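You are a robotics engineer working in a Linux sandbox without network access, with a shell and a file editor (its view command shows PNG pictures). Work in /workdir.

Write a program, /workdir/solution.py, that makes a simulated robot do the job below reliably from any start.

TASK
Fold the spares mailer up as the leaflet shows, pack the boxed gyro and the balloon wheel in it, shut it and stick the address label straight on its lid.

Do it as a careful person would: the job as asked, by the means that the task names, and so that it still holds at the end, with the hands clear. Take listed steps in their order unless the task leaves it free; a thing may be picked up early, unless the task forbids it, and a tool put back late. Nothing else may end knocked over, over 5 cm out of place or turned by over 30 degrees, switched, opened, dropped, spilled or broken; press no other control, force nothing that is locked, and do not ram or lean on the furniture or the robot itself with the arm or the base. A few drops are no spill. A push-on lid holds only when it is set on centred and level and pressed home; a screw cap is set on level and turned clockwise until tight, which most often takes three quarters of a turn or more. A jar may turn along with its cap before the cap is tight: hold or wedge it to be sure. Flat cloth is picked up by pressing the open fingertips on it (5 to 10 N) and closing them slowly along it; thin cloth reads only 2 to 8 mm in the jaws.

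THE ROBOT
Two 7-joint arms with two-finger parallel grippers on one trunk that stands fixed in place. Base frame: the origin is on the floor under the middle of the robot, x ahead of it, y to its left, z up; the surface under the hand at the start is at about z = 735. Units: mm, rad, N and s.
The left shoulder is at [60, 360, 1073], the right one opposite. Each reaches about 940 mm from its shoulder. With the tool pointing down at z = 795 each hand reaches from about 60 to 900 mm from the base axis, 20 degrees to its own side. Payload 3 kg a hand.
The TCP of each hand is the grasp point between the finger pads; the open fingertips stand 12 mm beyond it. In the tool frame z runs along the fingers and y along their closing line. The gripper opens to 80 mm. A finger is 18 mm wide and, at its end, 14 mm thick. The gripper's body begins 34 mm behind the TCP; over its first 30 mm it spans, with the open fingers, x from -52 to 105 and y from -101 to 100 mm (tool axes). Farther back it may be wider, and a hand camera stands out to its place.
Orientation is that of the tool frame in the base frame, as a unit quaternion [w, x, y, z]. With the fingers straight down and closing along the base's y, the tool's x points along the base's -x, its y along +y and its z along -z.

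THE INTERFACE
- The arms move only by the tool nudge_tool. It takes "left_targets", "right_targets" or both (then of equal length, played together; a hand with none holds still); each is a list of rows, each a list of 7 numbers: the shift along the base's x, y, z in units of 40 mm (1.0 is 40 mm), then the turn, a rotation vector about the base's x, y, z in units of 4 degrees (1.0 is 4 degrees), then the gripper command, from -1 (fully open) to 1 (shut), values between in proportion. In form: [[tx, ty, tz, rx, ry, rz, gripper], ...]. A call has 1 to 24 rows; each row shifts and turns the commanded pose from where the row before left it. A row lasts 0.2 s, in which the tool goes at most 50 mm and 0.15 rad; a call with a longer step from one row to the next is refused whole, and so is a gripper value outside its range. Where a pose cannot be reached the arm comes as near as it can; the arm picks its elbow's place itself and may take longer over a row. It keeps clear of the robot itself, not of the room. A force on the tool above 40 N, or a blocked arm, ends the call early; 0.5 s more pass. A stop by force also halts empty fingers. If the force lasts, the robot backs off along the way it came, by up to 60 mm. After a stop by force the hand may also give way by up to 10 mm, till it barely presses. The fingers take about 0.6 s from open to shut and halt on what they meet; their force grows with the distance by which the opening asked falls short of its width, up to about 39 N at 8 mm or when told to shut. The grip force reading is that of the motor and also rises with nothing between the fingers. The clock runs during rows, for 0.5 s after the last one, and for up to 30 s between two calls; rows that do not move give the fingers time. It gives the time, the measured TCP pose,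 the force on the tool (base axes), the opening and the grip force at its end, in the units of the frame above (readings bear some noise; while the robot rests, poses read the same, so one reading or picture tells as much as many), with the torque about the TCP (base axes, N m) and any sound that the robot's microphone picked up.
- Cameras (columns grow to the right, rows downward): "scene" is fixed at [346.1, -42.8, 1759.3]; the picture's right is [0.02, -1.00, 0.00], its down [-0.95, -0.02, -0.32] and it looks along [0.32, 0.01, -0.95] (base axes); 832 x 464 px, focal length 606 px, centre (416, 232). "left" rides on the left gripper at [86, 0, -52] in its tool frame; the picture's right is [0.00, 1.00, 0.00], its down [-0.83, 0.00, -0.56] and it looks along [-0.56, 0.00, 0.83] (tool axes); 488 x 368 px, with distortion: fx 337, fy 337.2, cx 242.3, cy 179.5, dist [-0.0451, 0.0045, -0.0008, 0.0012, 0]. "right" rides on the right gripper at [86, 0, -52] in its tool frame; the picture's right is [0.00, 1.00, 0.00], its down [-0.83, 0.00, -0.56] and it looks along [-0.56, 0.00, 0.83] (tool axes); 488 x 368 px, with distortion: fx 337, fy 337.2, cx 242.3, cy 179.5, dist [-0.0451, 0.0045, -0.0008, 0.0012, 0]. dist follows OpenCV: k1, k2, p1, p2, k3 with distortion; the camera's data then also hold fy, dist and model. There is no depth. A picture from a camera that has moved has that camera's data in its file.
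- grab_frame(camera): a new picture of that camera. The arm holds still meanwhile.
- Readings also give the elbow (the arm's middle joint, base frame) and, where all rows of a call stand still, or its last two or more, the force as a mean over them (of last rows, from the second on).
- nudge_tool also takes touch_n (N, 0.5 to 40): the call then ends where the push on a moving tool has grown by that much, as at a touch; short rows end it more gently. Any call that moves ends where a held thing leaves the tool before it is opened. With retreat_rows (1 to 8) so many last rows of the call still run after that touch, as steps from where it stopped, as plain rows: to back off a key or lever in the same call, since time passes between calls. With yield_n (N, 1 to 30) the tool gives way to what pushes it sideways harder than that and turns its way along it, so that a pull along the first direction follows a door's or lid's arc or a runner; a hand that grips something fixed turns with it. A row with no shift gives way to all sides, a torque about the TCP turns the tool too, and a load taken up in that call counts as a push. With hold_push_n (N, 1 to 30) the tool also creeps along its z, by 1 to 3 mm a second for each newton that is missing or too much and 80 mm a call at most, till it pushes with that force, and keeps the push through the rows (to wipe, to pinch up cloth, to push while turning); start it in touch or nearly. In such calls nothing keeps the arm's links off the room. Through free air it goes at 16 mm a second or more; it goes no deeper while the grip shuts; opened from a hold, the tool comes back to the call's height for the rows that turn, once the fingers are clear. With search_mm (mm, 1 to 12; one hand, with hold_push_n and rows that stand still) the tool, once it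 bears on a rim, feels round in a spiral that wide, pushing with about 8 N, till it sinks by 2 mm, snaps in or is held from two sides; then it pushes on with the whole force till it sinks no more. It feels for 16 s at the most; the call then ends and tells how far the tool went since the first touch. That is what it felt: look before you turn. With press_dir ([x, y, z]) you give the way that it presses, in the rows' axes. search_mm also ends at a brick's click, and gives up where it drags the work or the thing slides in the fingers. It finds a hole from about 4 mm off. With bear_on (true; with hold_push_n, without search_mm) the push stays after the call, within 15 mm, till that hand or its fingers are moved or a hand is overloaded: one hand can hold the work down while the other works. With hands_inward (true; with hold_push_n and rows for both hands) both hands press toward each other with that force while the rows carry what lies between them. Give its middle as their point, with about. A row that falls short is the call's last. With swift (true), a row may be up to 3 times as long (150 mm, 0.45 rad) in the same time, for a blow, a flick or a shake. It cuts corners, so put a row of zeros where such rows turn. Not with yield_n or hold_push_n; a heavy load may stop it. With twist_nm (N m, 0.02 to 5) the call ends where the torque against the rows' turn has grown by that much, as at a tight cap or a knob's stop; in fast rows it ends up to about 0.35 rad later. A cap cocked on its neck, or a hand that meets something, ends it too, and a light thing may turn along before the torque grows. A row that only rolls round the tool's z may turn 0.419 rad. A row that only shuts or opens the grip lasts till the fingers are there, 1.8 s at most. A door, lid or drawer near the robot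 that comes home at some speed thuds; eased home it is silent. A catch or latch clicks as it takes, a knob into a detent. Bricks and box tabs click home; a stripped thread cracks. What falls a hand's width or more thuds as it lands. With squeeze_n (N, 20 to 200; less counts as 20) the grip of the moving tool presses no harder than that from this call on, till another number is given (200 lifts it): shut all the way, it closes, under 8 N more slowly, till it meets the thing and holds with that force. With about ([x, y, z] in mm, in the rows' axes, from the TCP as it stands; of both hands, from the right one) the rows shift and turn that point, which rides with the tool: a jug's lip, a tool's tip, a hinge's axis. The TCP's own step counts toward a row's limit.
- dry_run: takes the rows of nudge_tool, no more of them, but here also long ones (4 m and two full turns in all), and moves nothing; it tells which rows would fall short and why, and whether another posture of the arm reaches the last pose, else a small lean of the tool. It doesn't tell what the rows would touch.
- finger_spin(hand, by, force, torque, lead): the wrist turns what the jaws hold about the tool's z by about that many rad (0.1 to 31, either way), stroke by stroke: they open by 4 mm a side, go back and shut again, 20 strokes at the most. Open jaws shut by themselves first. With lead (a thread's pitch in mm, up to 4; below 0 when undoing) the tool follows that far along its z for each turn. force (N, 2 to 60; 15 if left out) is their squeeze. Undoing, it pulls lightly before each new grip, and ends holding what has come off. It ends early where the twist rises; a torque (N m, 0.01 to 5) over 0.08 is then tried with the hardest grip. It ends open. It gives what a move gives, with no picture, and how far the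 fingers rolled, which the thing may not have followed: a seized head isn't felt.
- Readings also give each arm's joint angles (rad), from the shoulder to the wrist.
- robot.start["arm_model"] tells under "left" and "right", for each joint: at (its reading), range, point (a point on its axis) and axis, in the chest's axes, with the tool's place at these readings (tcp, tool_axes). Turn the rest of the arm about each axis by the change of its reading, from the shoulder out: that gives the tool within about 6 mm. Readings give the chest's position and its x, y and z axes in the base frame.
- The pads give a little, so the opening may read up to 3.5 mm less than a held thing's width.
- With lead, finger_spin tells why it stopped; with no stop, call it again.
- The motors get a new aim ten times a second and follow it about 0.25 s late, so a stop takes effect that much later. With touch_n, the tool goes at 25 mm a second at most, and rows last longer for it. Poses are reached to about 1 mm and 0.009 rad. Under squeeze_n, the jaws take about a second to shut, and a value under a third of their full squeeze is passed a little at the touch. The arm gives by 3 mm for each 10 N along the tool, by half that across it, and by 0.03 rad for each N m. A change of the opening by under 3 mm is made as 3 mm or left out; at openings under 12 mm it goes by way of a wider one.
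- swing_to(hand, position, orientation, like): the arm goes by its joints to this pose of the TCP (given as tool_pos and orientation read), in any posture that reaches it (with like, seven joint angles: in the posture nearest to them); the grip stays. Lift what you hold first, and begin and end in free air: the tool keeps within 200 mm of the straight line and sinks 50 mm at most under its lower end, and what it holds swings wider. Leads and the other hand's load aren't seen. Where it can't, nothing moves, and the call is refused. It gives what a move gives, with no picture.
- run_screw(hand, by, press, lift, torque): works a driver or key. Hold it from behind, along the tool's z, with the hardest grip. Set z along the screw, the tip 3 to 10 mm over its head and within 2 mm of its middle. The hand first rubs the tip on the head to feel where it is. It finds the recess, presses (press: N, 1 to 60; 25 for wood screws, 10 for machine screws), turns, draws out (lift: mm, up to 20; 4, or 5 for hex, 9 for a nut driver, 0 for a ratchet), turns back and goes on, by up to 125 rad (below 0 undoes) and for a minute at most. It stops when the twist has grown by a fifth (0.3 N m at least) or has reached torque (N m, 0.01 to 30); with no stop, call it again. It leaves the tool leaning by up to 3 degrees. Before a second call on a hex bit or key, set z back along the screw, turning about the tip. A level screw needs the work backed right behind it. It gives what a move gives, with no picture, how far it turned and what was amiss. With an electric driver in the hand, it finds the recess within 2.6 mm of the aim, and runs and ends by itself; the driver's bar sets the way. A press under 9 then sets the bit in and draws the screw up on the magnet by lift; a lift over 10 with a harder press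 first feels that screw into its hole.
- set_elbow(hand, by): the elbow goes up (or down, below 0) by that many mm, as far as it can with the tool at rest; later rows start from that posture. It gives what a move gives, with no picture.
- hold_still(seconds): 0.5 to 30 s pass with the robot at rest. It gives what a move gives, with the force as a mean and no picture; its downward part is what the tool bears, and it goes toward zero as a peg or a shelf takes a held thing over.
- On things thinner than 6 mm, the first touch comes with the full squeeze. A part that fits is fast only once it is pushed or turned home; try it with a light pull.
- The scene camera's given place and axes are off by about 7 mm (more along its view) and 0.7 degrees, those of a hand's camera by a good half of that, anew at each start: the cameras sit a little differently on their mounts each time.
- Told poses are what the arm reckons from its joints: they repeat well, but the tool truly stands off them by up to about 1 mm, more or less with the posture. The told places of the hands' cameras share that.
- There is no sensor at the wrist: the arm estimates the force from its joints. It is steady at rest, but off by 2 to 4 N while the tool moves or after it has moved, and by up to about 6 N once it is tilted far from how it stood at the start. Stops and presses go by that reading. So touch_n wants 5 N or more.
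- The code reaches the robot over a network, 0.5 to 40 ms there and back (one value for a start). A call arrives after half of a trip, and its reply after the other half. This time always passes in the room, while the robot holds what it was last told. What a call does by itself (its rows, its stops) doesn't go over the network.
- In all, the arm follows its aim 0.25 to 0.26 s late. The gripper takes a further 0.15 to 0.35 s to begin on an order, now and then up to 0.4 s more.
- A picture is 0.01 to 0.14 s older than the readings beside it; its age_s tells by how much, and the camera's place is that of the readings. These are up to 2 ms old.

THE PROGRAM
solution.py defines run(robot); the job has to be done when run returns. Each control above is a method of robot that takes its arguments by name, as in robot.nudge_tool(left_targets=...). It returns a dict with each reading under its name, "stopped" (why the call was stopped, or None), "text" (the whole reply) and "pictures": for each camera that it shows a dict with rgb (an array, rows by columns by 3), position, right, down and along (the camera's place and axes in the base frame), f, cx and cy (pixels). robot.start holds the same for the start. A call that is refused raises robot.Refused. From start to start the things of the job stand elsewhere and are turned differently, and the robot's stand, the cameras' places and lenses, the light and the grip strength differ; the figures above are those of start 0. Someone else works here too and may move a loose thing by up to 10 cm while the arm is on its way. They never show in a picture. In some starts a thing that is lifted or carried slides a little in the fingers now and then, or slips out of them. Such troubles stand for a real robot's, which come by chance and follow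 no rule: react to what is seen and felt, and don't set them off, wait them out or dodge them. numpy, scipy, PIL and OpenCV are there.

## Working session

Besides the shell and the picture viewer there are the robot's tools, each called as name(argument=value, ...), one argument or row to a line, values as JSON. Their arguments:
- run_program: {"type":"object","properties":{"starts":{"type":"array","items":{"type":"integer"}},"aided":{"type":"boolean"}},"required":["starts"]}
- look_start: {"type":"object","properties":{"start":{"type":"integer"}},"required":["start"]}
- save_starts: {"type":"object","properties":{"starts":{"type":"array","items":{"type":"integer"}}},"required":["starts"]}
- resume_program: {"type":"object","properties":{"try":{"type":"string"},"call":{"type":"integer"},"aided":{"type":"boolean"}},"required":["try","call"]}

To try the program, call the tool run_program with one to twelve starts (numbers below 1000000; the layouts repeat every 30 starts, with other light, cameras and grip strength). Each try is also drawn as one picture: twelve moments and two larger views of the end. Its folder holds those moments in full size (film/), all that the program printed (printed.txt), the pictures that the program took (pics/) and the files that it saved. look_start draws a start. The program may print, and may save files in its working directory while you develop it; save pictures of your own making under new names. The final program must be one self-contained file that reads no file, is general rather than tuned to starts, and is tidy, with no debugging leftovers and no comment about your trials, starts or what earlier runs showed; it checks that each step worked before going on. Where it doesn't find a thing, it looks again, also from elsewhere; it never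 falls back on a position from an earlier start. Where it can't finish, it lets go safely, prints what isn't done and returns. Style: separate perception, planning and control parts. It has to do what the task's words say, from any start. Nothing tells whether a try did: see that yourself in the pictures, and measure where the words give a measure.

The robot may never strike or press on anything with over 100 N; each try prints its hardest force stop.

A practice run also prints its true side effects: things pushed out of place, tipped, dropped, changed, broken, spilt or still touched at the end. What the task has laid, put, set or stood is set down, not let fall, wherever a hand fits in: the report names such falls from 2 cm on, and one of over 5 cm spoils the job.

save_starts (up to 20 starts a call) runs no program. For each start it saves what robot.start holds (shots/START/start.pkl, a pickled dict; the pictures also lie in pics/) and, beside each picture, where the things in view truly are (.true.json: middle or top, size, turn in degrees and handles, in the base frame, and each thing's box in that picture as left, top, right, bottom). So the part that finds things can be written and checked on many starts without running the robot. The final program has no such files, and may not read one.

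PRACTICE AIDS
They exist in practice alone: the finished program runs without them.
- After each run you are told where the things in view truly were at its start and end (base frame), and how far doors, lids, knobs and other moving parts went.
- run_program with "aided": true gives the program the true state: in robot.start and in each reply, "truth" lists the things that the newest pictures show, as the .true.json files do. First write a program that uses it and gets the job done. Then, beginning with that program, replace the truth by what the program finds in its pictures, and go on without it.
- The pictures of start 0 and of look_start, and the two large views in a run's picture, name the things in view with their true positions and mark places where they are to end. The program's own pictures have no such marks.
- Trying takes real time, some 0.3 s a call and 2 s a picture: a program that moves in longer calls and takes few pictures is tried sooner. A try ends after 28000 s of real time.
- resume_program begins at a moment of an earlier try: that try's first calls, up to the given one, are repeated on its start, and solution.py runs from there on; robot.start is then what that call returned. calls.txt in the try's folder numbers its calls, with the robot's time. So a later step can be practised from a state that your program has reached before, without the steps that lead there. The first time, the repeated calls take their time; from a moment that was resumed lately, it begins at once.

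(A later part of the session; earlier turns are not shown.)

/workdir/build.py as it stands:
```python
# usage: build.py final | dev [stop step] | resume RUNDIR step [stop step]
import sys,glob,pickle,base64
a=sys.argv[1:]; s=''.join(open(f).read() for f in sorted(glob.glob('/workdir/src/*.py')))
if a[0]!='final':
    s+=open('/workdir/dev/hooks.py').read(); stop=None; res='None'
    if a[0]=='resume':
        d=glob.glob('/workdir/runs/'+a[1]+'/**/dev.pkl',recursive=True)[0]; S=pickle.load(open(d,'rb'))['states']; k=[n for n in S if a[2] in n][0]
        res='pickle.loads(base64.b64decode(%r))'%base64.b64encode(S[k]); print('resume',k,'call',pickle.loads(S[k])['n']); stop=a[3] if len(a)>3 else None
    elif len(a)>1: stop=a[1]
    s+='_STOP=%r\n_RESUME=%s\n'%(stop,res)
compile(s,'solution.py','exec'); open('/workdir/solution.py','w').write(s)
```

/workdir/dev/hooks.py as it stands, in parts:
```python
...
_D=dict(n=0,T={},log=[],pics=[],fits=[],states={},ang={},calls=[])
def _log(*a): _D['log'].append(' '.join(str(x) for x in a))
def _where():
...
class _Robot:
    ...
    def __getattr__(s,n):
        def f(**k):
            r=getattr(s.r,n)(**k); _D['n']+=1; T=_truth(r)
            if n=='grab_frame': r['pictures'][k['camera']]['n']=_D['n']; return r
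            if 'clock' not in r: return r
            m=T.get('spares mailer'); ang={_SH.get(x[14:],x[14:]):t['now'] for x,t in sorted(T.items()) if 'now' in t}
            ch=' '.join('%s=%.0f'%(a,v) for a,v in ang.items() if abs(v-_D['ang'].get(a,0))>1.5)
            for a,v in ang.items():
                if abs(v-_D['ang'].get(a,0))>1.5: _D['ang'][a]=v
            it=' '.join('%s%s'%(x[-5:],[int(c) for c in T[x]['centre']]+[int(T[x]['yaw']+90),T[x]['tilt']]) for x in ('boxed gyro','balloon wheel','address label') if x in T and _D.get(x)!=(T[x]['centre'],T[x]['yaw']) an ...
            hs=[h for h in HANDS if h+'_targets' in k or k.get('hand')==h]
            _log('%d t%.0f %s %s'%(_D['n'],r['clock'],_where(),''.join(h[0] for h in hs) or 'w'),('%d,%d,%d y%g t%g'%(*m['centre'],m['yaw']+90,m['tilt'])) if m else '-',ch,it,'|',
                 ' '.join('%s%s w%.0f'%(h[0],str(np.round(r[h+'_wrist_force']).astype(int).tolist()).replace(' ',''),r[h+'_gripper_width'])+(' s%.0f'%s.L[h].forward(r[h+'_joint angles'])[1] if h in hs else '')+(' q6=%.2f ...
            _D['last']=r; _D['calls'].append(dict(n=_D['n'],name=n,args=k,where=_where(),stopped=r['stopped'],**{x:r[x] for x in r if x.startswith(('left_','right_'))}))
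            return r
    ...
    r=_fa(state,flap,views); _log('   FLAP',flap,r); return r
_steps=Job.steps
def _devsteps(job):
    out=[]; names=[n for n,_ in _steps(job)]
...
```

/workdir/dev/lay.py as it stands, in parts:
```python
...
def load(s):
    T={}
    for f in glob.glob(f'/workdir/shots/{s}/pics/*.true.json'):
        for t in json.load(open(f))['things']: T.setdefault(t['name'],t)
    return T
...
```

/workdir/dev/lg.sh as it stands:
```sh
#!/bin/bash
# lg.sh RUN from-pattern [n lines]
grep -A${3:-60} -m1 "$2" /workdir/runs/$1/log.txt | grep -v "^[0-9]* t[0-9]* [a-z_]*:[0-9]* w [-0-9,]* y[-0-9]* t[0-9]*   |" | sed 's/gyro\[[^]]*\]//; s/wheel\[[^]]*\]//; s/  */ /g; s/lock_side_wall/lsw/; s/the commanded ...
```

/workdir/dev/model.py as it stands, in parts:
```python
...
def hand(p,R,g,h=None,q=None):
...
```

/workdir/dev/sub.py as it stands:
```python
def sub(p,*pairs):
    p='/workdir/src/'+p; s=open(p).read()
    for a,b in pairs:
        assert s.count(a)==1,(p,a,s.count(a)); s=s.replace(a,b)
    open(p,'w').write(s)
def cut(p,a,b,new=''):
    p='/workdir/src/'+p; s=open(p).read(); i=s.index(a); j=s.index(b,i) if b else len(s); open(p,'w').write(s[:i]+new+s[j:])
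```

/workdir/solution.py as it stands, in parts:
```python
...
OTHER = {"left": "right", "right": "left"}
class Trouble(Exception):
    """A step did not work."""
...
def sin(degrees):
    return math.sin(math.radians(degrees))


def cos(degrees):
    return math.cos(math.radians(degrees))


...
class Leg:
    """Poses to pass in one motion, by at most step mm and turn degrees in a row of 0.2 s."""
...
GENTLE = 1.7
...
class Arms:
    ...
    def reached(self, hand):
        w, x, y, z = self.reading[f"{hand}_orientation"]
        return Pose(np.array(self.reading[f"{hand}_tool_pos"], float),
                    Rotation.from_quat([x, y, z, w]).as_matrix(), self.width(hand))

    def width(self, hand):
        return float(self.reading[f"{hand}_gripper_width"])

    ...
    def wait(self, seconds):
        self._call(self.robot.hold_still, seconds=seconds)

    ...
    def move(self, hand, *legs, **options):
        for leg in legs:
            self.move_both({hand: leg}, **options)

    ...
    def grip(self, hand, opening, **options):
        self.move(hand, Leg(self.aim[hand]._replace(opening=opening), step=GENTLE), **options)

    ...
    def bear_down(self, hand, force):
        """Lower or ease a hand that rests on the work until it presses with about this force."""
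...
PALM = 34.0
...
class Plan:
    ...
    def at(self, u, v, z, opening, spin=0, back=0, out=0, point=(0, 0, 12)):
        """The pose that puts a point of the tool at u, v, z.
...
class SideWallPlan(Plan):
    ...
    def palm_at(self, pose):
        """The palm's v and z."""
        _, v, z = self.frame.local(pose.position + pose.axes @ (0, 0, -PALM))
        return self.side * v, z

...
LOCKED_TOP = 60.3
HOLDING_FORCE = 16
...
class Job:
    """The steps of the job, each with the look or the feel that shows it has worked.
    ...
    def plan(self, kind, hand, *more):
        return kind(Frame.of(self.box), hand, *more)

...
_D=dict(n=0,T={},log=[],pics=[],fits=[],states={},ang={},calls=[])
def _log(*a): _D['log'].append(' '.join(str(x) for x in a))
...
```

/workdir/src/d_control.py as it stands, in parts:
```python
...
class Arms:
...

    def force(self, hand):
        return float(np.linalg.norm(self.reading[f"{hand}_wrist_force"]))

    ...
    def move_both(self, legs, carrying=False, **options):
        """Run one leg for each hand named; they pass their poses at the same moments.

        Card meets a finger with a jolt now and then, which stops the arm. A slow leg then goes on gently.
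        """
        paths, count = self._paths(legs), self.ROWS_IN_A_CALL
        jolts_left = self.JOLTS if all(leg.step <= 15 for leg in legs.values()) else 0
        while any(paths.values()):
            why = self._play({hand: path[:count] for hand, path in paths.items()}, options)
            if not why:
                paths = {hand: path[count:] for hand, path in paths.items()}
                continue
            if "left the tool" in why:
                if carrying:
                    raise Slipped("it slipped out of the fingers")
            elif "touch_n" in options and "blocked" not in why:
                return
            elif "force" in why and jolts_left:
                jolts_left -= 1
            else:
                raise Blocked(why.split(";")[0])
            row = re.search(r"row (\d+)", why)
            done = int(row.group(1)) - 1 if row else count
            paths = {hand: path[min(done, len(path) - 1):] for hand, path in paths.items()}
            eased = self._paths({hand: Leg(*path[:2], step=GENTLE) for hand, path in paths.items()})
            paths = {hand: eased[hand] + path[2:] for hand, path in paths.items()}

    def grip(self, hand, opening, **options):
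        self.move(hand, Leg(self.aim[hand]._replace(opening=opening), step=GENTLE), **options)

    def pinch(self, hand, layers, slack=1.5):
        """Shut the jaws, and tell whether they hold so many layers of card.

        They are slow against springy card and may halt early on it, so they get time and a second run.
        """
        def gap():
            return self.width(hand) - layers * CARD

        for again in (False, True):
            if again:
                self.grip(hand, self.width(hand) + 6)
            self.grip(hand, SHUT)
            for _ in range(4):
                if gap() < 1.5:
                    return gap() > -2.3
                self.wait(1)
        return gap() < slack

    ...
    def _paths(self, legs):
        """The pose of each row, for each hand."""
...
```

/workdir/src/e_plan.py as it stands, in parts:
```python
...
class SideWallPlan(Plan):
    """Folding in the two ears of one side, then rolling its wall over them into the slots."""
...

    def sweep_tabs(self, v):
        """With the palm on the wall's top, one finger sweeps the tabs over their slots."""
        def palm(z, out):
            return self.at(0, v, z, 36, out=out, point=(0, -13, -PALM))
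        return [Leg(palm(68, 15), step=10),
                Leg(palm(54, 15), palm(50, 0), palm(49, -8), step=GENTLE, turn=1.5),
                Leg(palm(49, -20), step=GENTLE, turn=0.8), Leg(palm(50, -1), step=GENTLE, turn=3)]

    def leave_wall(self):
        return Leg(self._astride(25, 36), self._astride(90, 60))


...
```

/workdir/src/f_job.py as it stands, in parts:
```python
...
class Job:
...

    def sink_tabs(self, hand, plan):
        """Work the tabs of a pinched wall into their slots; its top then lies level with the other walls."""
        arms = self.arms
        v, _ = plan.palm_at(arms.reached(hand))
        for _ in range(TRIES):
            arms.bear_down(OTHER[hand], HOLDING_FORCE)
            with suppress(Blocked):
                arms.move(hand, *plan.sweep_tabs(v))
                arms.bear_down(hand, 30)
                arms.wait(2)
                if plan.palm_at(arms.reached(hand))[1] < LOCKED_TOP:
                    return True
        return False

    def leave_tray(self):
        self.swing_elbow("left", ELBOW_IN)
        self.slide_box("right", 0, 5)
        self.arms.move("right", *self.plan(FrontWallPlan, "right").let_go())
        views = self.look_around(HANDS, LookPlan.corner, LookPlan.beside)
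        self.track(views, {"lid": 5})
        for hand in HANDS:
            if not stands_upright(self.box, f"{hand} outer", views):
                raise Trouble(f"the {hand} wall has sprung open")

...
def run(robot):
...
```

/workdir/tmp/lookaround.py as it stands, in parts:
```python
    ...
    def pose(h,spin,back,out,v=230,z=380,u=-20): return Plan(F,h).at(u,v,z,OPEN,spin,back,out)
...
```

```bash
cd /workdir; ls runs | grep -E "^04[1-9]|^05[01]" | tr '\n' ' '; for r in 043 047 048 049; do d=$(ls -d runs/${r}_* | head -1); echo; echo "=== $d"; grep -n "squeeze" $d/solution.py | tail -5 | cut -c1-220; tail -22 $d/printed.txt | cut -c1-200; done
```

```text
041_start0 042_start0 043_start0 044_start0 045_start0 046_start0 047_start0 048_start0 049_start0 050_start0 051_start0 
=== runs/043_start0
z14 t192 [593, 0, 749] y-4 t0 | B=88 F=89 RFe=90 Ri=102 Ro=90 Rt=77 | l F[1, 1, 2] e[0, 0, 0] r F[-1, 0, 1] e[0, 0, 1] 
z10 t193 [593, 1, 748] y-4 t0 | B=88 F=89 RFe=90 Ri=98 Ro=90 Rt=81 | l F[2, -1, 1] e[0, 0, 0] r F[-3, -1, 8] e[0, 1, 4] 
z7 t194 [593, 0, 748] y-4 t0 | B=88 F=89 RFe=90 Ri=95 Ro=90 Rt=86 | l F[2, -1, 1] e[0, 0, 0] r F[-6, -2, 14] e[1, 2, 6] 
z4 t195 [593, 1, 748] y-4 t0 | B=88 F=89 RFe=90 Ri=91 Ro=90 Rt=89 | l F[3, -1, 1] e[0, 0, 0] r F[-8, -3, 20] e[1, 2, 9] 
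z2 t196 [593, 1, 748] y-4 t0 | B=88 F=89 RFe=90 Ri=91 Ro=90 Rt=90 | l F[3, -1, 1] e[0, 0, 0] r F[-10, -4, 24] e[1, 2, 11] 
z0 t197 [593, 1, 748] y-4 t0 | B=88 F=89 RFe=90 Ri=90 Ro=90 Rt=90 | l F[3, -1, 1] e[0, 0, 0] r F[-8, -2, 28] e[1, 2, 13] 
held t200 [593, 1, 748] y-4 t0 | B=88 F=89 LBe=-33 RFe=90 Ri=90 Ro=90 Rt=90 | l F[3, -1, 1] e[0, 0, 0] r F[-7, -2, 28] e[1, 2, 13] 
05, 0.036, 0.999, 0.001]
right_wrist_force: [-7.4, -1.6, 27.7]
right_mean force: [-7.87, -1.84, 27.79]
right_moment: [0.04, -0.05, 0.14]
right_gripper_width: 29.9
right_finger_force: 0.0
right_joint angles: [1.031, 0.728, -0.541, 2.0, 0.661, 0.583, 0.108]
right_elbow: [231.9, -156.0, 1261.9]
chest position: [-0.6, -0.2, 1073.0]
chest axes: [[1.0, 0.0, 0.0006], [0.0, 1.0, 0.0], [-0.0006, 0.0, 1.0]]
up t202 [593, 1, 749] y-4 t0 | B=88 F=89 lid=-23 RFe=90 Ri=90 Ro=90 Rt=89 | l F[0, 0, 2] e[0, 0, 0] r F[-1, -2, 0] e[0, 0, 0] 

=== runs/047_start0
slack 13.7 t268 [594, -22, 748] y-5 t0 | B=91 F=91 LBe=90 LFe=90 Li=125 Lo=90 Lt=47 RFe=90 Ri=90 Ro=90 Rt=89 | l F[0, 4, 1] e[0, -1, 1] r F[-1, -2, 9] e[0, -1, 0] 
z15 t270 [594, -22, 748] y-5 t0 | B=91 F=91 LBe=90 LFe=90 Li=124 Lo=90 Lt=49 RFe=90 Ri=90 Ro=90 Rt=89 | l F[0, 3, 8] e[1, -1, 3] r F[0, -2, 9] e[0, -1, 0] 
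z11 t271 [594, -22, 748] y-5 t0 | B=91 F=91 LBe=90 LFe=90 Li=123 Lo=90 Lt=50 RFe=90 Ri=90 Ro=90 Rt=89 | l F[-3, 5, 14] e[1, -1, 7] r F[0, -2, 9] e[0, -1, 0] 
z8 t272 [594, -22, 748] y-5 t0 | B=91 F=91 LBe=90 LFe=90 Li=120 Lo=90 Lt=53 RFe=90 Ri=90 Ro=90 Rt=89 | l F[-5, 4, 20] e[1, -1, 9] r F[0, -2, 8] e[0, -1, 0] 
z5 t273 [594, -22, 748] y-5 t0 | B=91 F=91 LBe=90 LFe=90 Li=114 Lo=90 Lt=60 RFe=90 Ri=90 Ro=90 Rt=89 | l F[-8, 6, 26] e[1, -1, 12] r F[1, -2, 8] e[0, -1, 0] 
pinch 9.0 t274 [594, -23, 748] y-5 t0 | B=91 F=91 LBe=90 LFe=90 Li=116 Lo=90 Lt=64 RFe=90 Ri=90 Ro=90 Rt=89 | l F[-5, 9, 24] e[2, 0, 12] r F[0, -2, 8] e[0, -1, 0] 
slack 13.3 t275 [594, -23, 748] y-5 t0 | B=91 F=91 LBe=92 LFe=92 Li=106 Lo=90 Lt=69 RFe=90 Ri=90 Ro=90 Rt=89 | l F[-4, 6, 22] e[2, -1, 11] r F[0, -2, 9] e[0, -1, 0] 
z2 t276 [594, -23, 748] y-5 t0 | B=91 F=91 LBe=92 LFe=92 Li=106 Lo=90 Lt=69 RFe=90 Ri=90 Ro=90 Rt=89 | l F[-6, 7, 27] e[2, -1, 14] r F[0, -2, 8] e[0, -1, 0] 
open t278 [594, -23, 748] y-5 t0 | B=91 F=91 LBe=90 LFe=90 Li=107 Lo=89 Lt=56 RFe=90 Ri=90 Ro=90 Rt=89 | l F[0, -1, 2] e[3, -2, 16] r F[-1, -3, 9] e[0, -1, 0] 
up t280 [594, -22, 749] y-4 t0 | F=91 LBe=89 LFe=89 Li=73 Lo=52 Lt=35 RFe=90 Ri=90 Ro=90 Rt=89 | l F[0, -1, 0] e[0, -2, 0] r F[0, -1, 10] e[0, 0, 0] 

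=== runs/048_start0
302:        via(A,h,W(1,0),squeeze_n=20); Z('pinch'); hold(A,1); Z('hold')
dwell w29.5 z13.7 t276 [594, -22, 748] y-5 t0 | B=91 F=91 LFe=90 Li=75 Lo=89 Lt=89 lid=-23 Ro=90 Rt=89 | l F[-11, 3, 28] e[2, -2, 13] r F[1, -1, 8] e[0, 0, 0] 
pinch w21.2 z14.3 t278 [594, -22, 748] y-5 t0 | B=91 F=91 LFe=91 Li=81 Lo=90 Lt=84 lid=-23 Ro=90 Rt=89 | l F[-7, -3, 27] e[2, -5, 13] r F[2, 1, 6] e[0, 0, 0] 
hold w21.2 z14.3 t279 [594, -22, 748] y-5 t0 | B=91 F=91 LFe=91 Li=81 Lo=90 Lt=84 lid=-23 Ro=90 Rt=89 | l F[-5, -4, 28] e[2, -5, 13] r F[0, -1, 8] e[0, 0, 0] 
10.5 w10.4 z16.2 t282 [595, -23, 748] y-5 t0 | B=91 F=91 LFe=90 Li=109 Lo=90 Lt=69 lid=-23 Ro=90 Rt=89 | l F[-1, 2, 0] e[3, 0, 15] r F[-1, -2, 9] e[0, 0, 0] 
hold w10.4 z16.2 t284 [595, -23, 748] y-5 t0 | B=91 F=91 LFe=90 Li=109 Lo=90 Lt=69 lid=-23 Ro=90 Rt=89 | l F[-1, 2, 0] e[3, 0, 15] r F[-1, -2, 10] e[0, 0, 0] 
pinch w9.0 z16.2 t285 [595, -23, 748] y-5 t0 | B=91 F=91 LFe=90 Li=110 Lo=90 Lt=70 lid=-23 Ro=90 Rt=89 | l F[-1, 2, 1] e[3, 1, 15] r F[-1, -2, 10] e[0, 0, 0] 
open w30.2 z16.4 t286 [595, -23, 748] y-5 t0 | B=91 F=91 LFe=90 Li=99 Lo=89 Lt=66 lid=-23 Ro=90 Rt=89 | l F[0, -1, 2] e[3, -1, 15] r F[-1, -3, 9] e[0, 0, 0] 
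up t288 [594, -22, 749] y-5 t0 | B=91 F=91 LFe=89 Li=72 Lo=52 Lt=47 lid=-23 Ro=90 Rt=89 | l F[1, -2, 1] e[1, 0, 0] r F[0, 0, 8] e[0, 0, 0] 

=== runs/049_start0
pinch w9.7 z22.6 t266 [594, -21, 749] y-4 t0 | F=91 LBe=90 LFe=90 Li=126 Lo=91 Lt=50 RFe=90 Ri=90 Ro=90 Rt=89 | l F[0, 2, 0] e[0, 1, -1] r F[0, 0, 9] e[0, 2, 0] 
crease w30.2 z13.8 t273 [594, -22, 748] y-5 t0 | B=91 F=91 LBe=90 LFe=90 Li=68 Lo=89 Lt=88 RFe=90 Ri=90 Ro=90 Rt=89 | l F[-10, -1, 24] e[1, -4, 11] r F[1, 1, 8] e[0, 2, 0] 
STOPPED stopped in row 4 (left hand): the held thing left the tool; the comman
pinch w9.0 z16.6 t277 [594, -22, 749] y-5 t0 | B=91 F=91 LBe=90 LFe=90 Li=113 Lo=90 Lt=67 RFe=90 Ri=90 Ro=90 Rt=89 | l F[-3, 0, 8] e[0, 1, 2] r F[0, -3, 1] e[0, -1, 0] 
press w9.0 z16.5 t279 [594, -22, 749] y-5 t0 | B=91 F=91 LBe=90 LFe=90 Li=113 Lo=90 Lt=67 RFe=90 Ri=90 Ro=90 Rt=89 | l F[-11, 5, 30] e[1, 1, 12] r F[2, -2, 0] e[0, -1, 0] 
open w29.9 z16.8 t280 [594, -22, 749] y-5 t0 | B=91 F=91 LBe=90 LFe=90 Li=101 Lo=89 Lt=66 RFe=90 Ri=90 Ro=90 Rt=89 | l F[-1, -2, 1] e[1, 1, 13] r F[1, 0, 0] e[0, 0, 0] 
home w29.9 z14.7 t281 [594, -22, 748] y-5 t0 | B=91 F=91 LBe=90 LFe=90 Li=86 Lo=89 Lt=82 RFe=90 Ri=90 Ro=90 Rt=89 | l F[-10, 5, 28] e[2, 0, 13] r F[3, 0, 0] e[0, 0, 0] 
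up t283 [594, -22, 749] y-4 t0 | F=91 LBe=89 LFe=89 Li=73 Lo=51 Lt=46 RFe=90 Ri=90 Ro=90 Rt=89 | l F[0, -1, 0] e[0, 1, -1] r F[1, 0, 1] e[0, 0, 0] 
```

```bash
cd /workdir; cat > dev/x4.py <<'E'

def _tab(hand):
    T=_D['T']; g=lambda n:[t['now'] for k,t in T.items() if k.endswith(hand+' '+n)][0]
    o,t,i=g('outer wall'),g('wall top'),g('inner wall')
    v=98+58.5*cos(o)+7*cos(o+t)+60*cos(o+t+i); z=58.5*sin(o)+7*sin(o+t)+60*sin(o+t+i)
    return 'o%.1f t%.1f i%.1f tab v%.2f z%.2f'%(o,t,i,v,z)
def _sink(self,hand,plan):
    arms=self.arms
    v,_=plan.palm_at(arms.reached(hand))
    def palm(z,g,out=0): return plan.at(0,v,z,g,out=out,point=(0,0,-PALM))
    def say(x):
        r=arms.reading; s='%-8s'%x+' '+_tab(hand)+' palm v%.1f z%.1f'%plan.palm_at(arms.reached(hand))+' w%.1f ff%.1f F%s'%(arms.width(hand),r[hand+'_finger_force'],np.round(r[hand+'_wrist_force']).astype(int))
        print(s); _log('     ',s)
    say('pinched')
    arms.bear_down(OTHER[hand],HOLDING_FORCE)
    for g in (8,7,5):
        arms.grip(hand,22); say('open')
        arms.move(hand,Leg(palm(63,22),step=GENTLE)); say('z63')
        arms.grip(hand,g); arms.wait(0.5); say('g%d'%g)
        for z in (60,57,54,51):
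            arms.move(hand,Leg(palm(z,g),step=GENTLE)); say('z%d'%z)
        arms.bear_down(hand,33); say('33N')
        arms.wait(2); say('wait')
        arms.grip(hand,14); say('g14')
        arms.bear_down(hand,30); say('30N')
        if plan.palm_at(arms.reached(hand))[1]<LOCKED_TOP and _D['ang'][hand[0].upper()+'i']>86: return True
    raise Trouble('x')
Job.sink_tabs=_sink
E
python3 build.py resume 073_start6 "locking the right" "taking it in the right hand"; cat dev/x4.py >> solution.py
```

```text
resume locking the right wall call 114
```

resume_program(
  try="073_start6",
  call=114,
  aided=true,
)

```text
start 6: the program ran to its end; ended at 346 s after 92 calls; force stops 7, the hardest at 44 N; side effects: none; picture: runs/074_start6/film.png
truly, at the start (base frame, mm): spares mailer middle [572.0, -120.0, 748.0], turned -90.0 degrees; boxed gyro middle [692.0, 196.0, 755.0], turned 37.0 degrees; spares mailer inside top [576.0, -120.0, 750.0], turned -90.0 degrees; balloon wheel middle [517.0, 231.0, 755.0], turned -177.0 degrees; address label middle [658.0, -465.0, 822.0], turned -90.0 degrees; spares mailer right front ear middle [488.0, -240.0, 748.0], turned to -0.0 degrees (shut 90.0, open 0.0); spares mailer right outer wall middle [572.0, -248.0, 748.0], turned to 0.0 degrees (shut 90.0, open 0.0); spares mailer right wall top middle [572.0, -280.0, 748.0], turned to -0.0 degrees (shut 90.0, open 0.0); spares mailer right inner wall middle [572.0, -312.0, 748.0], turned to -0.0 degrees (shut 90.0, open 0.0); spares mailer right back ear middle [656.0, -240.0, 748.0], turned to 0.0 degrees (shut 90.0, open 0.0); spares mailer front wall middle [487.0, -120.0, 748.0], turned to 0.0 degrees (shut 90.0, open 0.0); spares mailer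 back wall middle [658.0, -120.0, 748.0], turned to -0.0 degrees (shut 90.0, open 0.0); black project board middle [655.0, -120.0, 741.0], turned -90.0 degrees; spares mailer left inner wall middle [572.0, 72.0, 748.0], turned to -0.0 degrees (shut 90.0, open 0.0); spares mailer left wall top middle [572.0, 40.0, 748.0], turned to -0.0 degrees (shut 90.0, open 0.0); spares mailer right lid wing middle [742.0, -228.0, 748.0], turned to 0.0 degrees (shut 90.0, open 0.0)
truly, at the end (base frame, mm): spares mailer middle [529.0, -123.0, 748.0], turned -89.0 degrees; boxed gyro middle [692.0, 196.0, 755.0], turned 37.0 degrees; spares mailer inside top [533.0, -123.0, 750.0], turned -89.0 degrees; balloon wheel middle [517.0, 231.0, 755.0], turned -177.0 degrees; address label middle [658.0, -465.0, 822.0], turned -90.0 degrees; spares mailer right lid wing middle [609.0, -230.0, 858.0], turned to 0.0 degrees (shut 90.0, open 0.0); spares mailer left lid wing middle [605.0, -13.0, 858.0], turned to 1.1 degrees (shut 90.0, open 0.0); spares mailer tuck flap middle [638.0, -121.0, 931.0], turned to -1.1 degrees (shut 90.0, open 0.0); spares mailer lid middle [607.0, -121.0, 857.0], turned to -22.7 degrees (shut 90.0, open 0.0); spares mailer right wall top middle [531.0, -218.0, 806.0], turned to 90.4 degrees (shut 90.0, open 0.0); spares mailer left front ear middle [470.0, -4.0, 776.0], turned to 0.0 degrees (shut 90.0, open 0.0); spares mailer front wall middle [472.0, -124.0, 777.0], turned to 89.9 degrees (shut 90.0, open 0.0); spares mailer right outer wall middle [531.0, -221.0, 778.0], turned to 89.5 degrees (shut 90.0, open 0.0); spares mailer right inner wall middle [530.0, -214.0, 778.0], turned to 88.9 degrees (shut 90.0, open 0.0); spares mailer left back ear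 middle [594.0, -4.0, 776.0], turned to -25.9 degrees (shut 90.0, open 0.0); spares mailer back wall middle [585.0, -122.0, 778.0], turned to 89.9 degrees (shut 90.0, open 0.0)
truly, parts that move: spares mailer right front ear turns from 90 (shut) to 0 (open) degrees: -0 at the start, -0 to 164.5 on the way, 89.5 at the end; spares mailer right outer wall turns from 90 (shut) to 0 (open) degrees: 0 at the start, -0.1 to 90.6 on the way, 89.5 at the end; spares mailer right wall top turns from 90 (shut) to 0 (open) degrees: -0 at the start, -0 to 91.7 on the way, 90.4 at the end; spares mailer right inner wall turns from 90 (shut) to 0 (open) degrees: -0 at the start, -0 to 132.1 on the way, 88.9 at the end; spares mailer right back ear turns from 90 (shut) to 0 (open) degrees: 0 at the start, -33.1 to 157.9 on the way, 89.5 at the end; spares mailer front wall turns from 90 (shut) to 0 (open) degrees: 0 at the start, 0 to 91.8 on the way, 89.9 at the end; spares mailer back wall turns from 90 (shut) to 0 (open) degrees: -0 at the start, -0 to 155.3 on the way, 89.9 at the end; spares mailer left inner wall turns from 90 (shut) to 0 (open) degrees: -0 at the start, -0 to 0.1 on the way, 0 at the end
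4 -8 23]
33N      o89.7 t85.6 i94.8 tab v91.43 z-0.93 palm v94.2 z59.4 w10.4 ff8.8 F[-7 -9 32]
wait     o89.8 t88.7 i91.8 tab v91.52 z-1.32 palm v94.0 z59.0 w10.4 ff8.7 F[-6 -8 31]
g14      o89.5 t87.6 i91.6 tab v90.16 z-1.13 palm v94.2 z59.6 w14.4 ff0.2 F[ 1 -1  1]
pinched  o89.6 t89.7 i90.8 tab v91.51 z-1.42 palm v95.1 z63.0 w9.2 ff21.9 F[1 1 0]
open     o89.5 t88.5 i90.8 tab v90.26 z-1.24 palm v96.1 z62.9 w22.2 ff0.2 F[ 0 -2  0]
z63      o89.5 t88.5 i90.8 tab v90.26 z-1.24 palm v96.1 z62.1 w22.2 ff0.1 F[ 0 -2  0]
g8       o89.6 t88.3 i92.2 tab v91.52 z-1.24 palm v95.3 z62.2 w9.2 ff14.2 F[-2  0  0]
z60      o89.6 t88.3 i92.2 tab v91.52 z-1.24 palm v95.3 z62.2 w9.2 ff13.9 F[-2  0  7]
z57      o89.6 t88.3 i92.2 tab v91.52 z-1.24 palm v95.3 z62.1 w9.2 ff14.2 F[-4 -2 15]
z54      o89.6 t88.9 i91.6 tab v91.52 z-1.32 palm v95.2 z59.2 w9.6 ff6.6 F[-3 -3 17]
z51      o89.6 t88.9 i91.5 tab v91.41 z-1.32 palm v95.2 z59.2 w9.6 ff5.5 F[-1 -3 23]
33N      o89.7 t89.8 i90.7 tab v91.52 z-1.44 palm v95.1 z59.0 w9.6 ff6.2 F[-4 -3 31]
wait     o89.7 t90.0 i90.5 tab v91.52 z-1.46 palm v95.1 z59.0 w9.6 ff5.9 F[-3 -3 31]
g14      o89.6 t90.0 i90.4 tab v91.41 z-1.45 palm v95.0 z59.1 w14.4 ff0.0 F[ 0 -1  3]
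pinched  o89.6 t89.4 i91.1 tab v91.51 z-1.38 palm v95.5 z62.7 w9.2 ff21.7 F[0 1 0]
open     o89.5 t88.0 i91.3 tab v90.26 z-1.18 palm v95.5 z62.9 w22.2 ff0.0 F[1 0 0]
z63      o89.5 t88.0 i91.3 tab v90.26 z-1.18 palm v96.6 z62.1 w22.2 ff0.1 F[ 2 -1 -1]
g8       o89.6 t87.8 i92.6 tab v91.42 z-1.18 palm v95.6 z62.0 w9.2 ff13.9 F[1 2 2]
z60      o89.6 t87.8 i92.6 tab v91.42 z-1.18 palm v95.6 z62.0 w9.2 ff13.7 F[0 1 7]
z57      o89.6 t87.8 i92.6 tab v91.42 z-1.18 palm v95.6 z61.9 w9.2 ff13.8 F[-2 -1 15]
z54      o89.6 t88.5 i92.0 tab v91.52 z-1.27 palm v95.7 z59.3 w9.6 ff6.1 F[-4 -2 18]
z51      o89.7 t89.1 i91.4 tab v91.52 z-1.35 palm v95.6 z59.2 w9.6 ff6.1 F[-4 -2 27]
33N      o89.6 t89.9 i90.6 tab v91.51 z-1.44 palm v95.7 z59.1 w9.6 ff6.5 F[-5 -2 31]
wait     o89.6 t90.3 i90.1 tab v91.41 z-1.49 palm v95.7 z59.1 w9.6 ff6.4 F[-5 -3 32]
g14      o89.5 t89.2 i90.1 tab v90.26 z-1.33 palm v95.4 z59.6 w14.4 ff0.0 F[ 0 -3  0]
30N      o89.6 t91.7 i88.8 tab v91.51 z-1.66 palm v94.3 z59.1 w14.4 ff0.1 F[-1 -1 31]
Stopped while taking it in the right hand: dev stop.
Not done: taking it in the right hand, folding the left ears, locking the left wall, letting go of the tray, packing the gyro, packing the wheel, creasing the wings, shutting the lid, peeling the label, sticking the label on
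```

```bash
cd /workdir; dev/lg.sh 074_start6 "== locking the right" 70 170 | tail -n +7
```

```text
120 t220 lsw:3 r 540,-122,748 y0 t0 Ri=58 Ro=90 Rt=26 | l[-1,3,12] w3 r[1,-3,4] w60 s70 
121 t221 lsw:8 r 540,-122,748 y0 t0 Ri=64 Rt=32 | l[0,3,12] w3 r[0,-1,2] w56 s69 
122 t223 lsw:8 r 540,-122,748 y0 t0 RFe=89 Ri=119 Ro=88 Rt=30 | l[0,2,11] w3 r[1,0,-1] w32 s60 
123 t225 lsw:8 r 540,-123,748 y0 t0 Ri=132 Ro=90 | l[0,2,12] w3 r[1,0,2] w23 s57 
124 t226 lsw:8 r 539,-124,748 y0 t0 Ri=128 Rt=46 | l[0,-2,10] w3 r[1,1,0] w12 s57 
125 t227 lsw:9 r 540,-124,749 y0 t0 Ri=123 Rt=56 | l[0,-2,10] w3 r[2,-3,0] w9 s57 
 pinched o90.5 t56.5 i122.7 tab v91.30 z2.31 palm v94.5 z64.1 w8.9 ff21.8 F[ 2 -3 0]
126 t228 lsw:9 l 540,-124,749 y0 t0 | l[-2,0,15] w3 s15 r[2,-4,0] w9 
127 t230 lsw:9 r 540,-124,748 y0 t0 Ri=120 Rt=48 | l[0,0,15] w3 r[1,-1,-1] w22 s57 
 open o89.9 t48.0 i120.3 tab v80.64 z4.46 palm v93.5 z64.6 w21.8 ff0.6 F[ 1 -1 -1]
128 t231 lsw:9 r 540,-124,748 y0 t0 | l[0,1,15] w3 r[2,0,-1] w22 s57 
 z63 o90.1 t47.3 i121.7 tab v81.40 z4.32 palm v93.9 z63.3 w22.2 ff0.8 F[ 2 0 -1]
129 t232 lsw:9 r 540,-124,749 y0 t0 Ri=123 Rt=54 | l[-1,0,15] w3 r[2,-2,-1] w10 s57 
130 t234 lsw:9 w 540,-124,749 y0 t0 Rt=56 | l[-1,0,15] w3 r[2,-4,-1] w10 
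 g8 o90.5 t55.9 i121.9 tab v89.88 z2.40 palm v94.7 z63.1 w10.0 ff7.8 F[ 2 -4 -1]
131 t234 lsw:9 r 540,-124,748 y0 t0 Ri=121 | l[0,0,15] w3 r[1,-4,6] w10 s57 
 z60 o90.5 t57.4 i121.1 tab v90.51 z2.23 palm v94.9 z63.0 w9.6 ff7.2 F[ 1 -4 6]
132 t235 lsw:9 r 540,-124,748 y0 t0 Rt=59 | l[0,0,14] w3 r[0,-6,11] w9 s57 
 z57 o90.4 t58.8 i120.1 tab v90.85 z2.09 palm v94.8 z62.3 w9.2 ff6.5 F[ 0 -6 11]
133 t236 lsw:9 r 540,-124,748 y0 t0 Ri=119 Rt=61 | l[0,0,14] w3 r[-2,-7,19] w9 s57 
 z54 o90.4 t60.6 i118.6 tab v91.05 z1.89 palm v94.7 z62.0 w9.2 ff6.4 F[-2 -7 19]
134 t237 lsw:9 r 540,-124,748 y0 t0 Ri=101 Rt=79 | l[0,0,14] w3 r[-4,-8,23] w10 s57 
 z51 o89.7 t79.0 i100.7 tab v90.81 z-0.13 palm v94.5 z60.1 w10.0 ff8.1 F[-4 -8 23]
135 t238 lsw:9 r 540,-124,748 y0 t0 Ri=99 Rt=82 | l[0,0,14] w3 r[-6,-9,29] w10 s57 
136 t239 lsw:9 r 540,-124,748 y0 t0 Ri=95 Rt=86 | l[1,-1,14] w3 r[-7,-9,32] w10 s57 
 33N o89.7 t85.6 i94.8 tab v91.43 z-0.93 palm v94.2 z59.4 w10.4 ff8.8 F[-7 -9 32]
137 t242 lsw:9 w 540,-124,748 y0 t0 Ri=92 Rt=89 | l[0,1,14] w3 r[-6,-8,31] w10 
 wait o89.8 t88.7 i91.8 tab v91.52 z-1.32 palm v94.0 z59.0 w10.4 ff8.7 F[-6 -8 31]
138 t243 lsw:9 r 540,-123,748 y0 t0 | l[-2,2,18] w3 r[1,-1,1] w14 s57 
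 g14 o89.5 t87.6 i91.6 tab v90.16 z-1.13 palm v94.2 z59.6 w14.4 ff0.2 F[ 1 -1 1]
139 t245 lsw:9 r 541,-123,748 y0 t0 Ri=90 | l[-1,4,0] w3 r[0,-2,3] w14 s56 STOP stopped in row 3 (right hand): the force on the tool passed its limit at 41 N (the reading
140 t246 lsw:9 l 541,-123,748 y0 t0 | l[1,6,16] w3 s15 r[0,-2,4] w14 
141 t249 lsw:9 r 542,-122,748 y0 t0 | l[0,1,1] w3 r[0,-2,8] w14 s56 STOP stopped in row 10 (right hand): the force on the tool passed its limit at 44 N (the readings are 
142 t250 lsw:9 l 542,-122,748 y0 t0 | l[3,5,13] w3 s15 r[1,-1,6] w14 
143 t253 lsw:9 r 541,-123,748 y0 t0 Rt=90 | l[0,0,-1] w3 r[-2,-2,6] w14 s55 STOP stopped in row 11 (right hand): the force on the tool passed its limit at 42 N (the readi
144 t255 lsw:9 l 541,-123,748 y0 t0 | l[1,6,16] w3 s15 r[0,-2,6] w14 
145 t256 lsw:10 r 541,-123,749 y0 t0 lid=-22 | l[1,5,13] w3 r[1,-3,-2] w60 s54 
146 t258 lsw:12 r 541,-123,749 y0 t0 | l[0,4,16] w3 r[1,-2,0] w80 s61 
149 t262 lsw:16 r 541,-123,749 y0 t0 | l[0,2,14] w3 r[0,-2,0] w80 s78 
150 t265 lsw:16 r 541,-123,749 y0 t0 | l[3,-1,14] w3 r[1,-2,1] w60 s59 
151 t266 lsw:8 r 541,-123,749 y0 t0 | l[2,3,18] w3 r[1,-2,1] w55 s56 
152 t268 lsw:8 r 542,-123,749 y0 t0 | l[1,0,14] w3 r[1,-1,-1] w32 s45 
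153 t270 lsw:8 r 541,-123,749 y0 t0 | l[-1,4,20] w3 r[2,-2,0] w22 s42 
154 t271 lsw:8 r 541,-124,749 y0 t0 | l[0,1,16] w3 r[0,1,0] w9 s42 
155 t272 lsw:9 r 541,-124,749 y0 t0 | l[0,1,16] w3 r[1,1,0] w9 s41 
 pinched o89.6 t89.7 i90.8 tab v91.51 z-1.42 palm v95.1 z63.0 w9.2 ff21.9 F[1 1 0]
156 t273 lsw:9 r 541,-124,749 y0 t0 Rt=88 | l[0,0,16] w3 r[0,-2,0] w22 s41 
 open o89.5 t88.5 i90.8 tab v90.26 z-1.24 palm v96.1 z62.9 w22.2 ff0.2 F[ 0 -2 0]
157 t274 lsw:9 r 541,-124,749 y0 t0 | l[-1,2,19] w3 r[0,-2,0] w22 s41 
 z63 o89.5 t88.5 i90.8 tab v90.26 z-1.24 palm v96.1 z62.1 w22.2 ff0.1 F[ 0 -2 0]
158 t275 lsw:9 r 541,-124,749 y0 t0 Ri=92 | l[0,0,16] w3 r[-2,1,0] w9 s41 
 g8 o89.6 t88.3 i92.2 tab v91.52 z-1.24 palm v95.3 z62.2 w9.2 ff14.2 F[-2 0 0]
160 t277 lsw:9 r 541,-124,748 y0 t0 | l[1,-1,15] w3 r[-2,0,7] w9 s41 
 z60 o89.6 t88.3 i92.2 tab v91.52 z-1.24 palm v95.3 z62.2 w9.2 ff13.9 F[-2 0 7]
161 t278 lsw:9 r 541,-124,748 y0 t0 | l[1,-1,15] w3 r[-4,-2,15] w9 s41 
 z57 o89.6 t88.3 i92.2 tab v91.52 z-1.24 palm v95.3 z62.1 w9.2 ff14.2 F[-4 -2 15]
162 t280 lsw:9 r 541,-124,748 y0 t0 | l[1,0,16] w3 r[-3,-3,17] w10 s41 
 z54 o89.6 t88.9 i91.6 tab v91.52 z-1.32 palm v95.2 z59.2 w9.6 ff6.6 F[-3 -3 17]
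163 t280 lsw:9 r 541,-124,748 y0 t0 | l[2,0,15] w3 r[-1,-3,23] w10 s41 
 z51 o89.6 t88.9 i91.5 tab v91.41 z-1.32 palm v95.2 z59.2 w9.6 ff5.5 F[-1 -3 23]
164 t281 lsw:9 r 541,-124,748 y0 t0 | l[2,0,15] w3 r[-4,-3,31] w10 s42 
 33N o89.7 t89.8 i90.7 tab v91.52 z-1.44 palm v95.1 z59.0 w9.6 ff6.2 F[-4 -3 31]
165 t284 lsw:9 w 541,-124,748 y0 t0 Ri=90 | l[2,0,15] w3 r[-3,-3,31] w10 
```

```bash
cd /workdir; grep -il "click" runs/0[4-7]*/log.txt runs/0[4-7]*/printed.txt runs/0[4-7]*/calls.txt 2>/dev/null | head; grep -h -i -E "click|thud|sound" runs/07*/log.txt | cut -c1-200 | head; grep -rn -i "sound" runs/043_start0/printed.txt | head -3; python3 - <<'E'
import pickle
s=pickle.load(open('/workdir/shots/0/start.pkl','rb')); print(list(s.keys())); print(s.get('text','')[:300])
E
```

```text
['stopped', 'text', 'clock', 'left_tool_pos', 'left_orientation', 'left_wrist_force', 'left_moment', 'left_gripper_width', 'left_finger_force', 'left_joint angles', 'left_elbow', 'right_tool_pos', 'right_orientation', 'right_wrist_force', 'right_moment', 'right_gripper_width', 'right_finger_force', 'right_joint angles', 'right_elbow', 'chest position', 'chest axes', 'pictures', 'arm_model']
clock: 0.0
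left_tool_pos: [480.2, 264.7, 1034.5]
left_orientation: [0.001, -0.001, 1.0, 0.001]
left_wrist_force: [0.0, 0.0, 0.0]
left_moment: [0.0, 0.0, 0.0]
left_gripper_width: 79.9
left_finger_force: 0.0
left_joint angles: [0.094, -0.309, 0.126, 2.503, 0.045, 0.944, 0.19]
left_elbow: [40.9, 351.1,
```

```bash
cd /workdir/dev; cat > e1.py <<'E'
from sub import *
sub('d_control.py',
 ('''        Card meets a finger with a jolt now and then, which stops the arm. A slow leg then goes on gently.
        """
        paths, count = self._paths(legs), self.ROWS_IN_A_CALL
        jolts_left = self.JOLTS if all(leg.step <= 15 for leg in legs.values()) else 0
''','''        Card meets a finger with a jolt now and then, which stops the arm. The leg then goes on gently.
        """
        paths, count, jolts_left = self._paths(legs), self.ROWS_IN_A_CALL, self.JOLTS
'''),
 ('Leg(self.aim[hand]._replace(opening=opening), step=GENTLE)','Leg(self.aim[hand]._replace(opening=opening))'),
 ('''may halt early on it, so they get time and a second run.''','''may halt early on it, so they get time and new runs.'''),
 ('for again in (False, True):','for again in (False, True, True):'),
 ('''    def force(self, hand):''','''    def squeeze(self, hand):
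        return float(self.reading[f"{hand}_finger_force"])

    def force(self, hand):'''))
cut('e_plan.py','    def sweep_tabs(','    def leave_wall(','''    def press_wall(self, v, opening):
        """The jaws let go, close loosely to hold the tabs over their slots, and the palm pushes them in."""
        def palm(z, opening):
            return self.at(0, v, z, opening, point=(0, 0, -PALM))
        return [Leg(palm(65, 22)), Leg(palm(63, 22), step=GENTLE), Leg(palm(63, opening)),
                Leg(palm(53, opening), step=1)]

''')
cut('f_job.py','    def sink_tabs(','    def leave_tray(','''    def sink_tabs(self, hand, plan):
        """Press the tabs of a pinched wall into their slots; its top then lies level with the other walls."""
        arms = self.arms
        v, _ = plan.palm_at(arms.reached(hand))
        loose = np.interp(arms.squeeze(hand), (22, 44), (8, 9))
        for opening in (loose, loose - 1, loose + 0.7):
            arms.bear_down(OTHER[hand], HOLDING_FORCE)
            with suppress(Blocked):
                arms.move(hand, *plan.press_wall(v, opening))
                arms.bear_down(hand, 32)
                arms.wait(3)
                if plan.palm_at(arms.reached(hand))[1] < LOCKED_TOP and arms.width(hand) < 13:
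                    return True
        return False

''')
E
python3 e1.py; rm e1.py; cd ..
python3 - <<'E'
p='/workdir/dev/hooks.py'; s=open(p).read()
s=s.replace("r.get('sound') or '',","' '.join(l for l in r.get('text','').split('\\n') if l.split(':')[0] not in _KN and not l.startswith(('left_','right_','stopped','truth','tru')))[:120],")
s=s.replace("def _log(*a)","_KN=('clock','chest position','chest axes','')\ndef _log(*a)")
s=s.replace("_steps=Job.steps\n",'''def _tab(hand):
    T=_D['T']; g=lambda n:([t['now'] for k,t in T.items() if k.endswith(hand+' '+n)]+[0])[0]
    o,t,i=g('outer wall'),g('wall top'),g('inner wall')
    v=98+58.5*cos(o)+7*cos(o+t)+60*cos(o+t+i); z=58.5*sin(o)+7*sin(o+t)+60*sin(o+t+i)
    return 'o%.1f t%.1f i%.1f tab v%.2f z%.2f'%(o,t,i,v,z)
_pa=SideWallPlan.palm_at
def _palm(s,pose):
    r=_pa(s,pose); q=_D['last']; _log('   PALM',s.hand,_tab(s.hand),'palm v%.1f z%.1f'%r,'w%.1f ff%.1f fz%.0f'%(pose.opening,q[s.hand+'_finger_force'],q[s.hand+'_wrist_force'][2])); return r
SideWallPlan.palm_at=_palm
_steps=Job.steps
''')
open(p,'w').write(s)
E
python3 build.py resume 073_start6 "locking the right" "taking it in the right hand"
```

```text
resume locking the right wall call 114
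```

resume_program(
  try="073_start6",
  call=114,
  aided=true,
)

```text
start 6: the program ran to its end; ended at 324 s after 74 calls; force stops 1, the hardest at 40 N; side effects: none; picture: runs/075_start6/film.png
truly, at the start (base frame, mm): spares mailer middle [572.0, -120.0, 748.0], turned -90.0 degrees; boxed gyro middle [692.0, 196.0, 755.0], turned 37.0 degrees; spares mailer inside top [576.0, -120.0, 750.0], turned -90.0 degrees; balloon wheel middle [517.0, 231.0, 755.0], turned -177.0 degrees; address label middle [658.0, -465.0, 822.0], turned -90.0 degrees; spares mailer right front ear middle [488.0, -240.0, 748.0], turned to -0.0 degrees (shut 90.0, open 0.0); spares mailer right outer wall middle [572.0, -248.0, 748.0], turned to 0.0 degrees (shut 90.0, open 0.0); spares mailer right wall top middle [572.0, -280.0, 748.0], turned to -0.0 degrees (shut 90.0, open 0.0); spares mailer right inner wall middle [572.0, -312.0, 748.0], turned to -0.0 degrees (shut 90.0, open 0.0); spares mailer right back ear middle [656.0, -240.0, 748.0], turned to 0.0 degrees (shut 90.0, open 0.0); spares mailer front wall middle [487.0, -120.0, 748.0], turned to 0.0 degrees (shut 90.0, open 0.0); spares mailer back wall middle [658.0, -120.0, 748.0], turned to -0.0 degrees (shut 90.0, open 0.0); black project board middle [655.0, -120.0, 741.0], turned -90.0 degrees; spares mailer left inner wall middle [572.0, 72.0, 748.0], turned to -0.0 degrees (shut 90.0, open 0.0); spares mailer left wall top middle [572.0, 40.0, 748.0], turned to -0.0 degrees (shut 90.0, open 0.0); spares mailer right lid wing middle [742.0, -228.0, 748.0], turned to 0.0 degrees (shut 90.0, open 0.0)
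truly, at the end (base frame, mm): spares mailer middle [540.0, -124.0, 748.0], turned -90.0 degrees; boxed gyro middle [692.0, 196.0, 755.0], turned 37.0 degrees; spares mailer inside top [544.0, -124.0, 750.0], turned -90.0 degrees; balloon wheel middle [517.0, 231.0, 755.0], turned -177.0 degrees; address label middle [658.0, -465.0, 822.0], turned -90.0 degrees; spares mailer right lid wing middle [620.0, -233.0, 858.0], turned to 0.0 degrees (shut 90.0, open 0.0); spares mailer left lid wing middle [620.0, -16.0, 858.0], turned to 1.2 degrees (shut 90.0, open 0.0); spares mailer tuck flap middle [653.0, -125.0, 930.0], turned to -1.1 degrees (shut 90.0, open 0.0); spares mailer right wall top middle [540.0, -220.0, 807.0], turned to 84.7 degrees (shut 90.0, open 0.0); spares mailer lid middle [620.0, -124.0, 857.0], turned to -22.4 degrees (shut 90.0, open 0.0); spares mailer left front ear middle [484.0, -4.0, 776.0], turned to 0.0 degrees (shut 90.0, open 0.0); spares mailer front wall middle [484.0, -124.0, 777.0], turned to 90.5 degrees (shut 90.0, open 0.0); spares mailer right outer wall middle [540.0, -223.0, 778.0], turned to 89.5 degrees (shut 90.0, open 0.0); spares mailer right inner wall middle [540.0, -216.0, 779.0], turned to 94.6 degrees (shut 90.0, open 0.0); spares mailer left outer wall middle [541.0, 3.0, 749.0], turned to 0.8 degrees (shut 90.0, open 0.0); spares mailer back wall middle [597.0, -124.0, 778.0], turned to 88.8 degrees (shut 90.0, open 0.0)
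truly, parts that move: spares mailer right front ear turns from 90 (shut) to 0 (open) degrees: -0 at the start, -0 to 93.7 on the way, 89.5 at the end; spares mailer right outer wall turns from 90 (shut) to 0 (open) degrees: 0 at the start, 0 to 90.6 on the way, 89.5 at the end; spares mailer right wall top turns from 90 (shut) to 0 (open) degrees: -0 at the start, -0 to 85.8 on the way, 84.7 at the end; spares mailer right inner wall turns from 90 (shut) to 0 (open) degrees: -0 at the start, -0 to 134.9 on the way, 94.6 at the end; spares mailer right back ear turns from 90 (shut) to 0 (open) degrees: 0 at the start, 0 to 90.2 on the way, 89.5 at the end; spares mailer front wall turns from 90 (shut) to 0 (open) degrees: 0 at the start, 0 to 91.4 on the way, 90.5 at the end; spares mailer back wall turns from 90 (shut) to 0 (open) degrees: -0 at the start, -0 to 90 on the way, 88.8 at the end; spares mailer left inner wall turns from 90 (shut) to 0 (open) degrees: -0 at the start, -0 to -0 on the way, 0 at the end
Stopped while taking it in the right hand: dev stop.
Not done: taking it in the right hand, folding the left ears, locking the left wall, letting go of the tray, packing the gyro, packing the wheel, creasing the wings, shutting the lid, peeling the label, sticking the label on
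```

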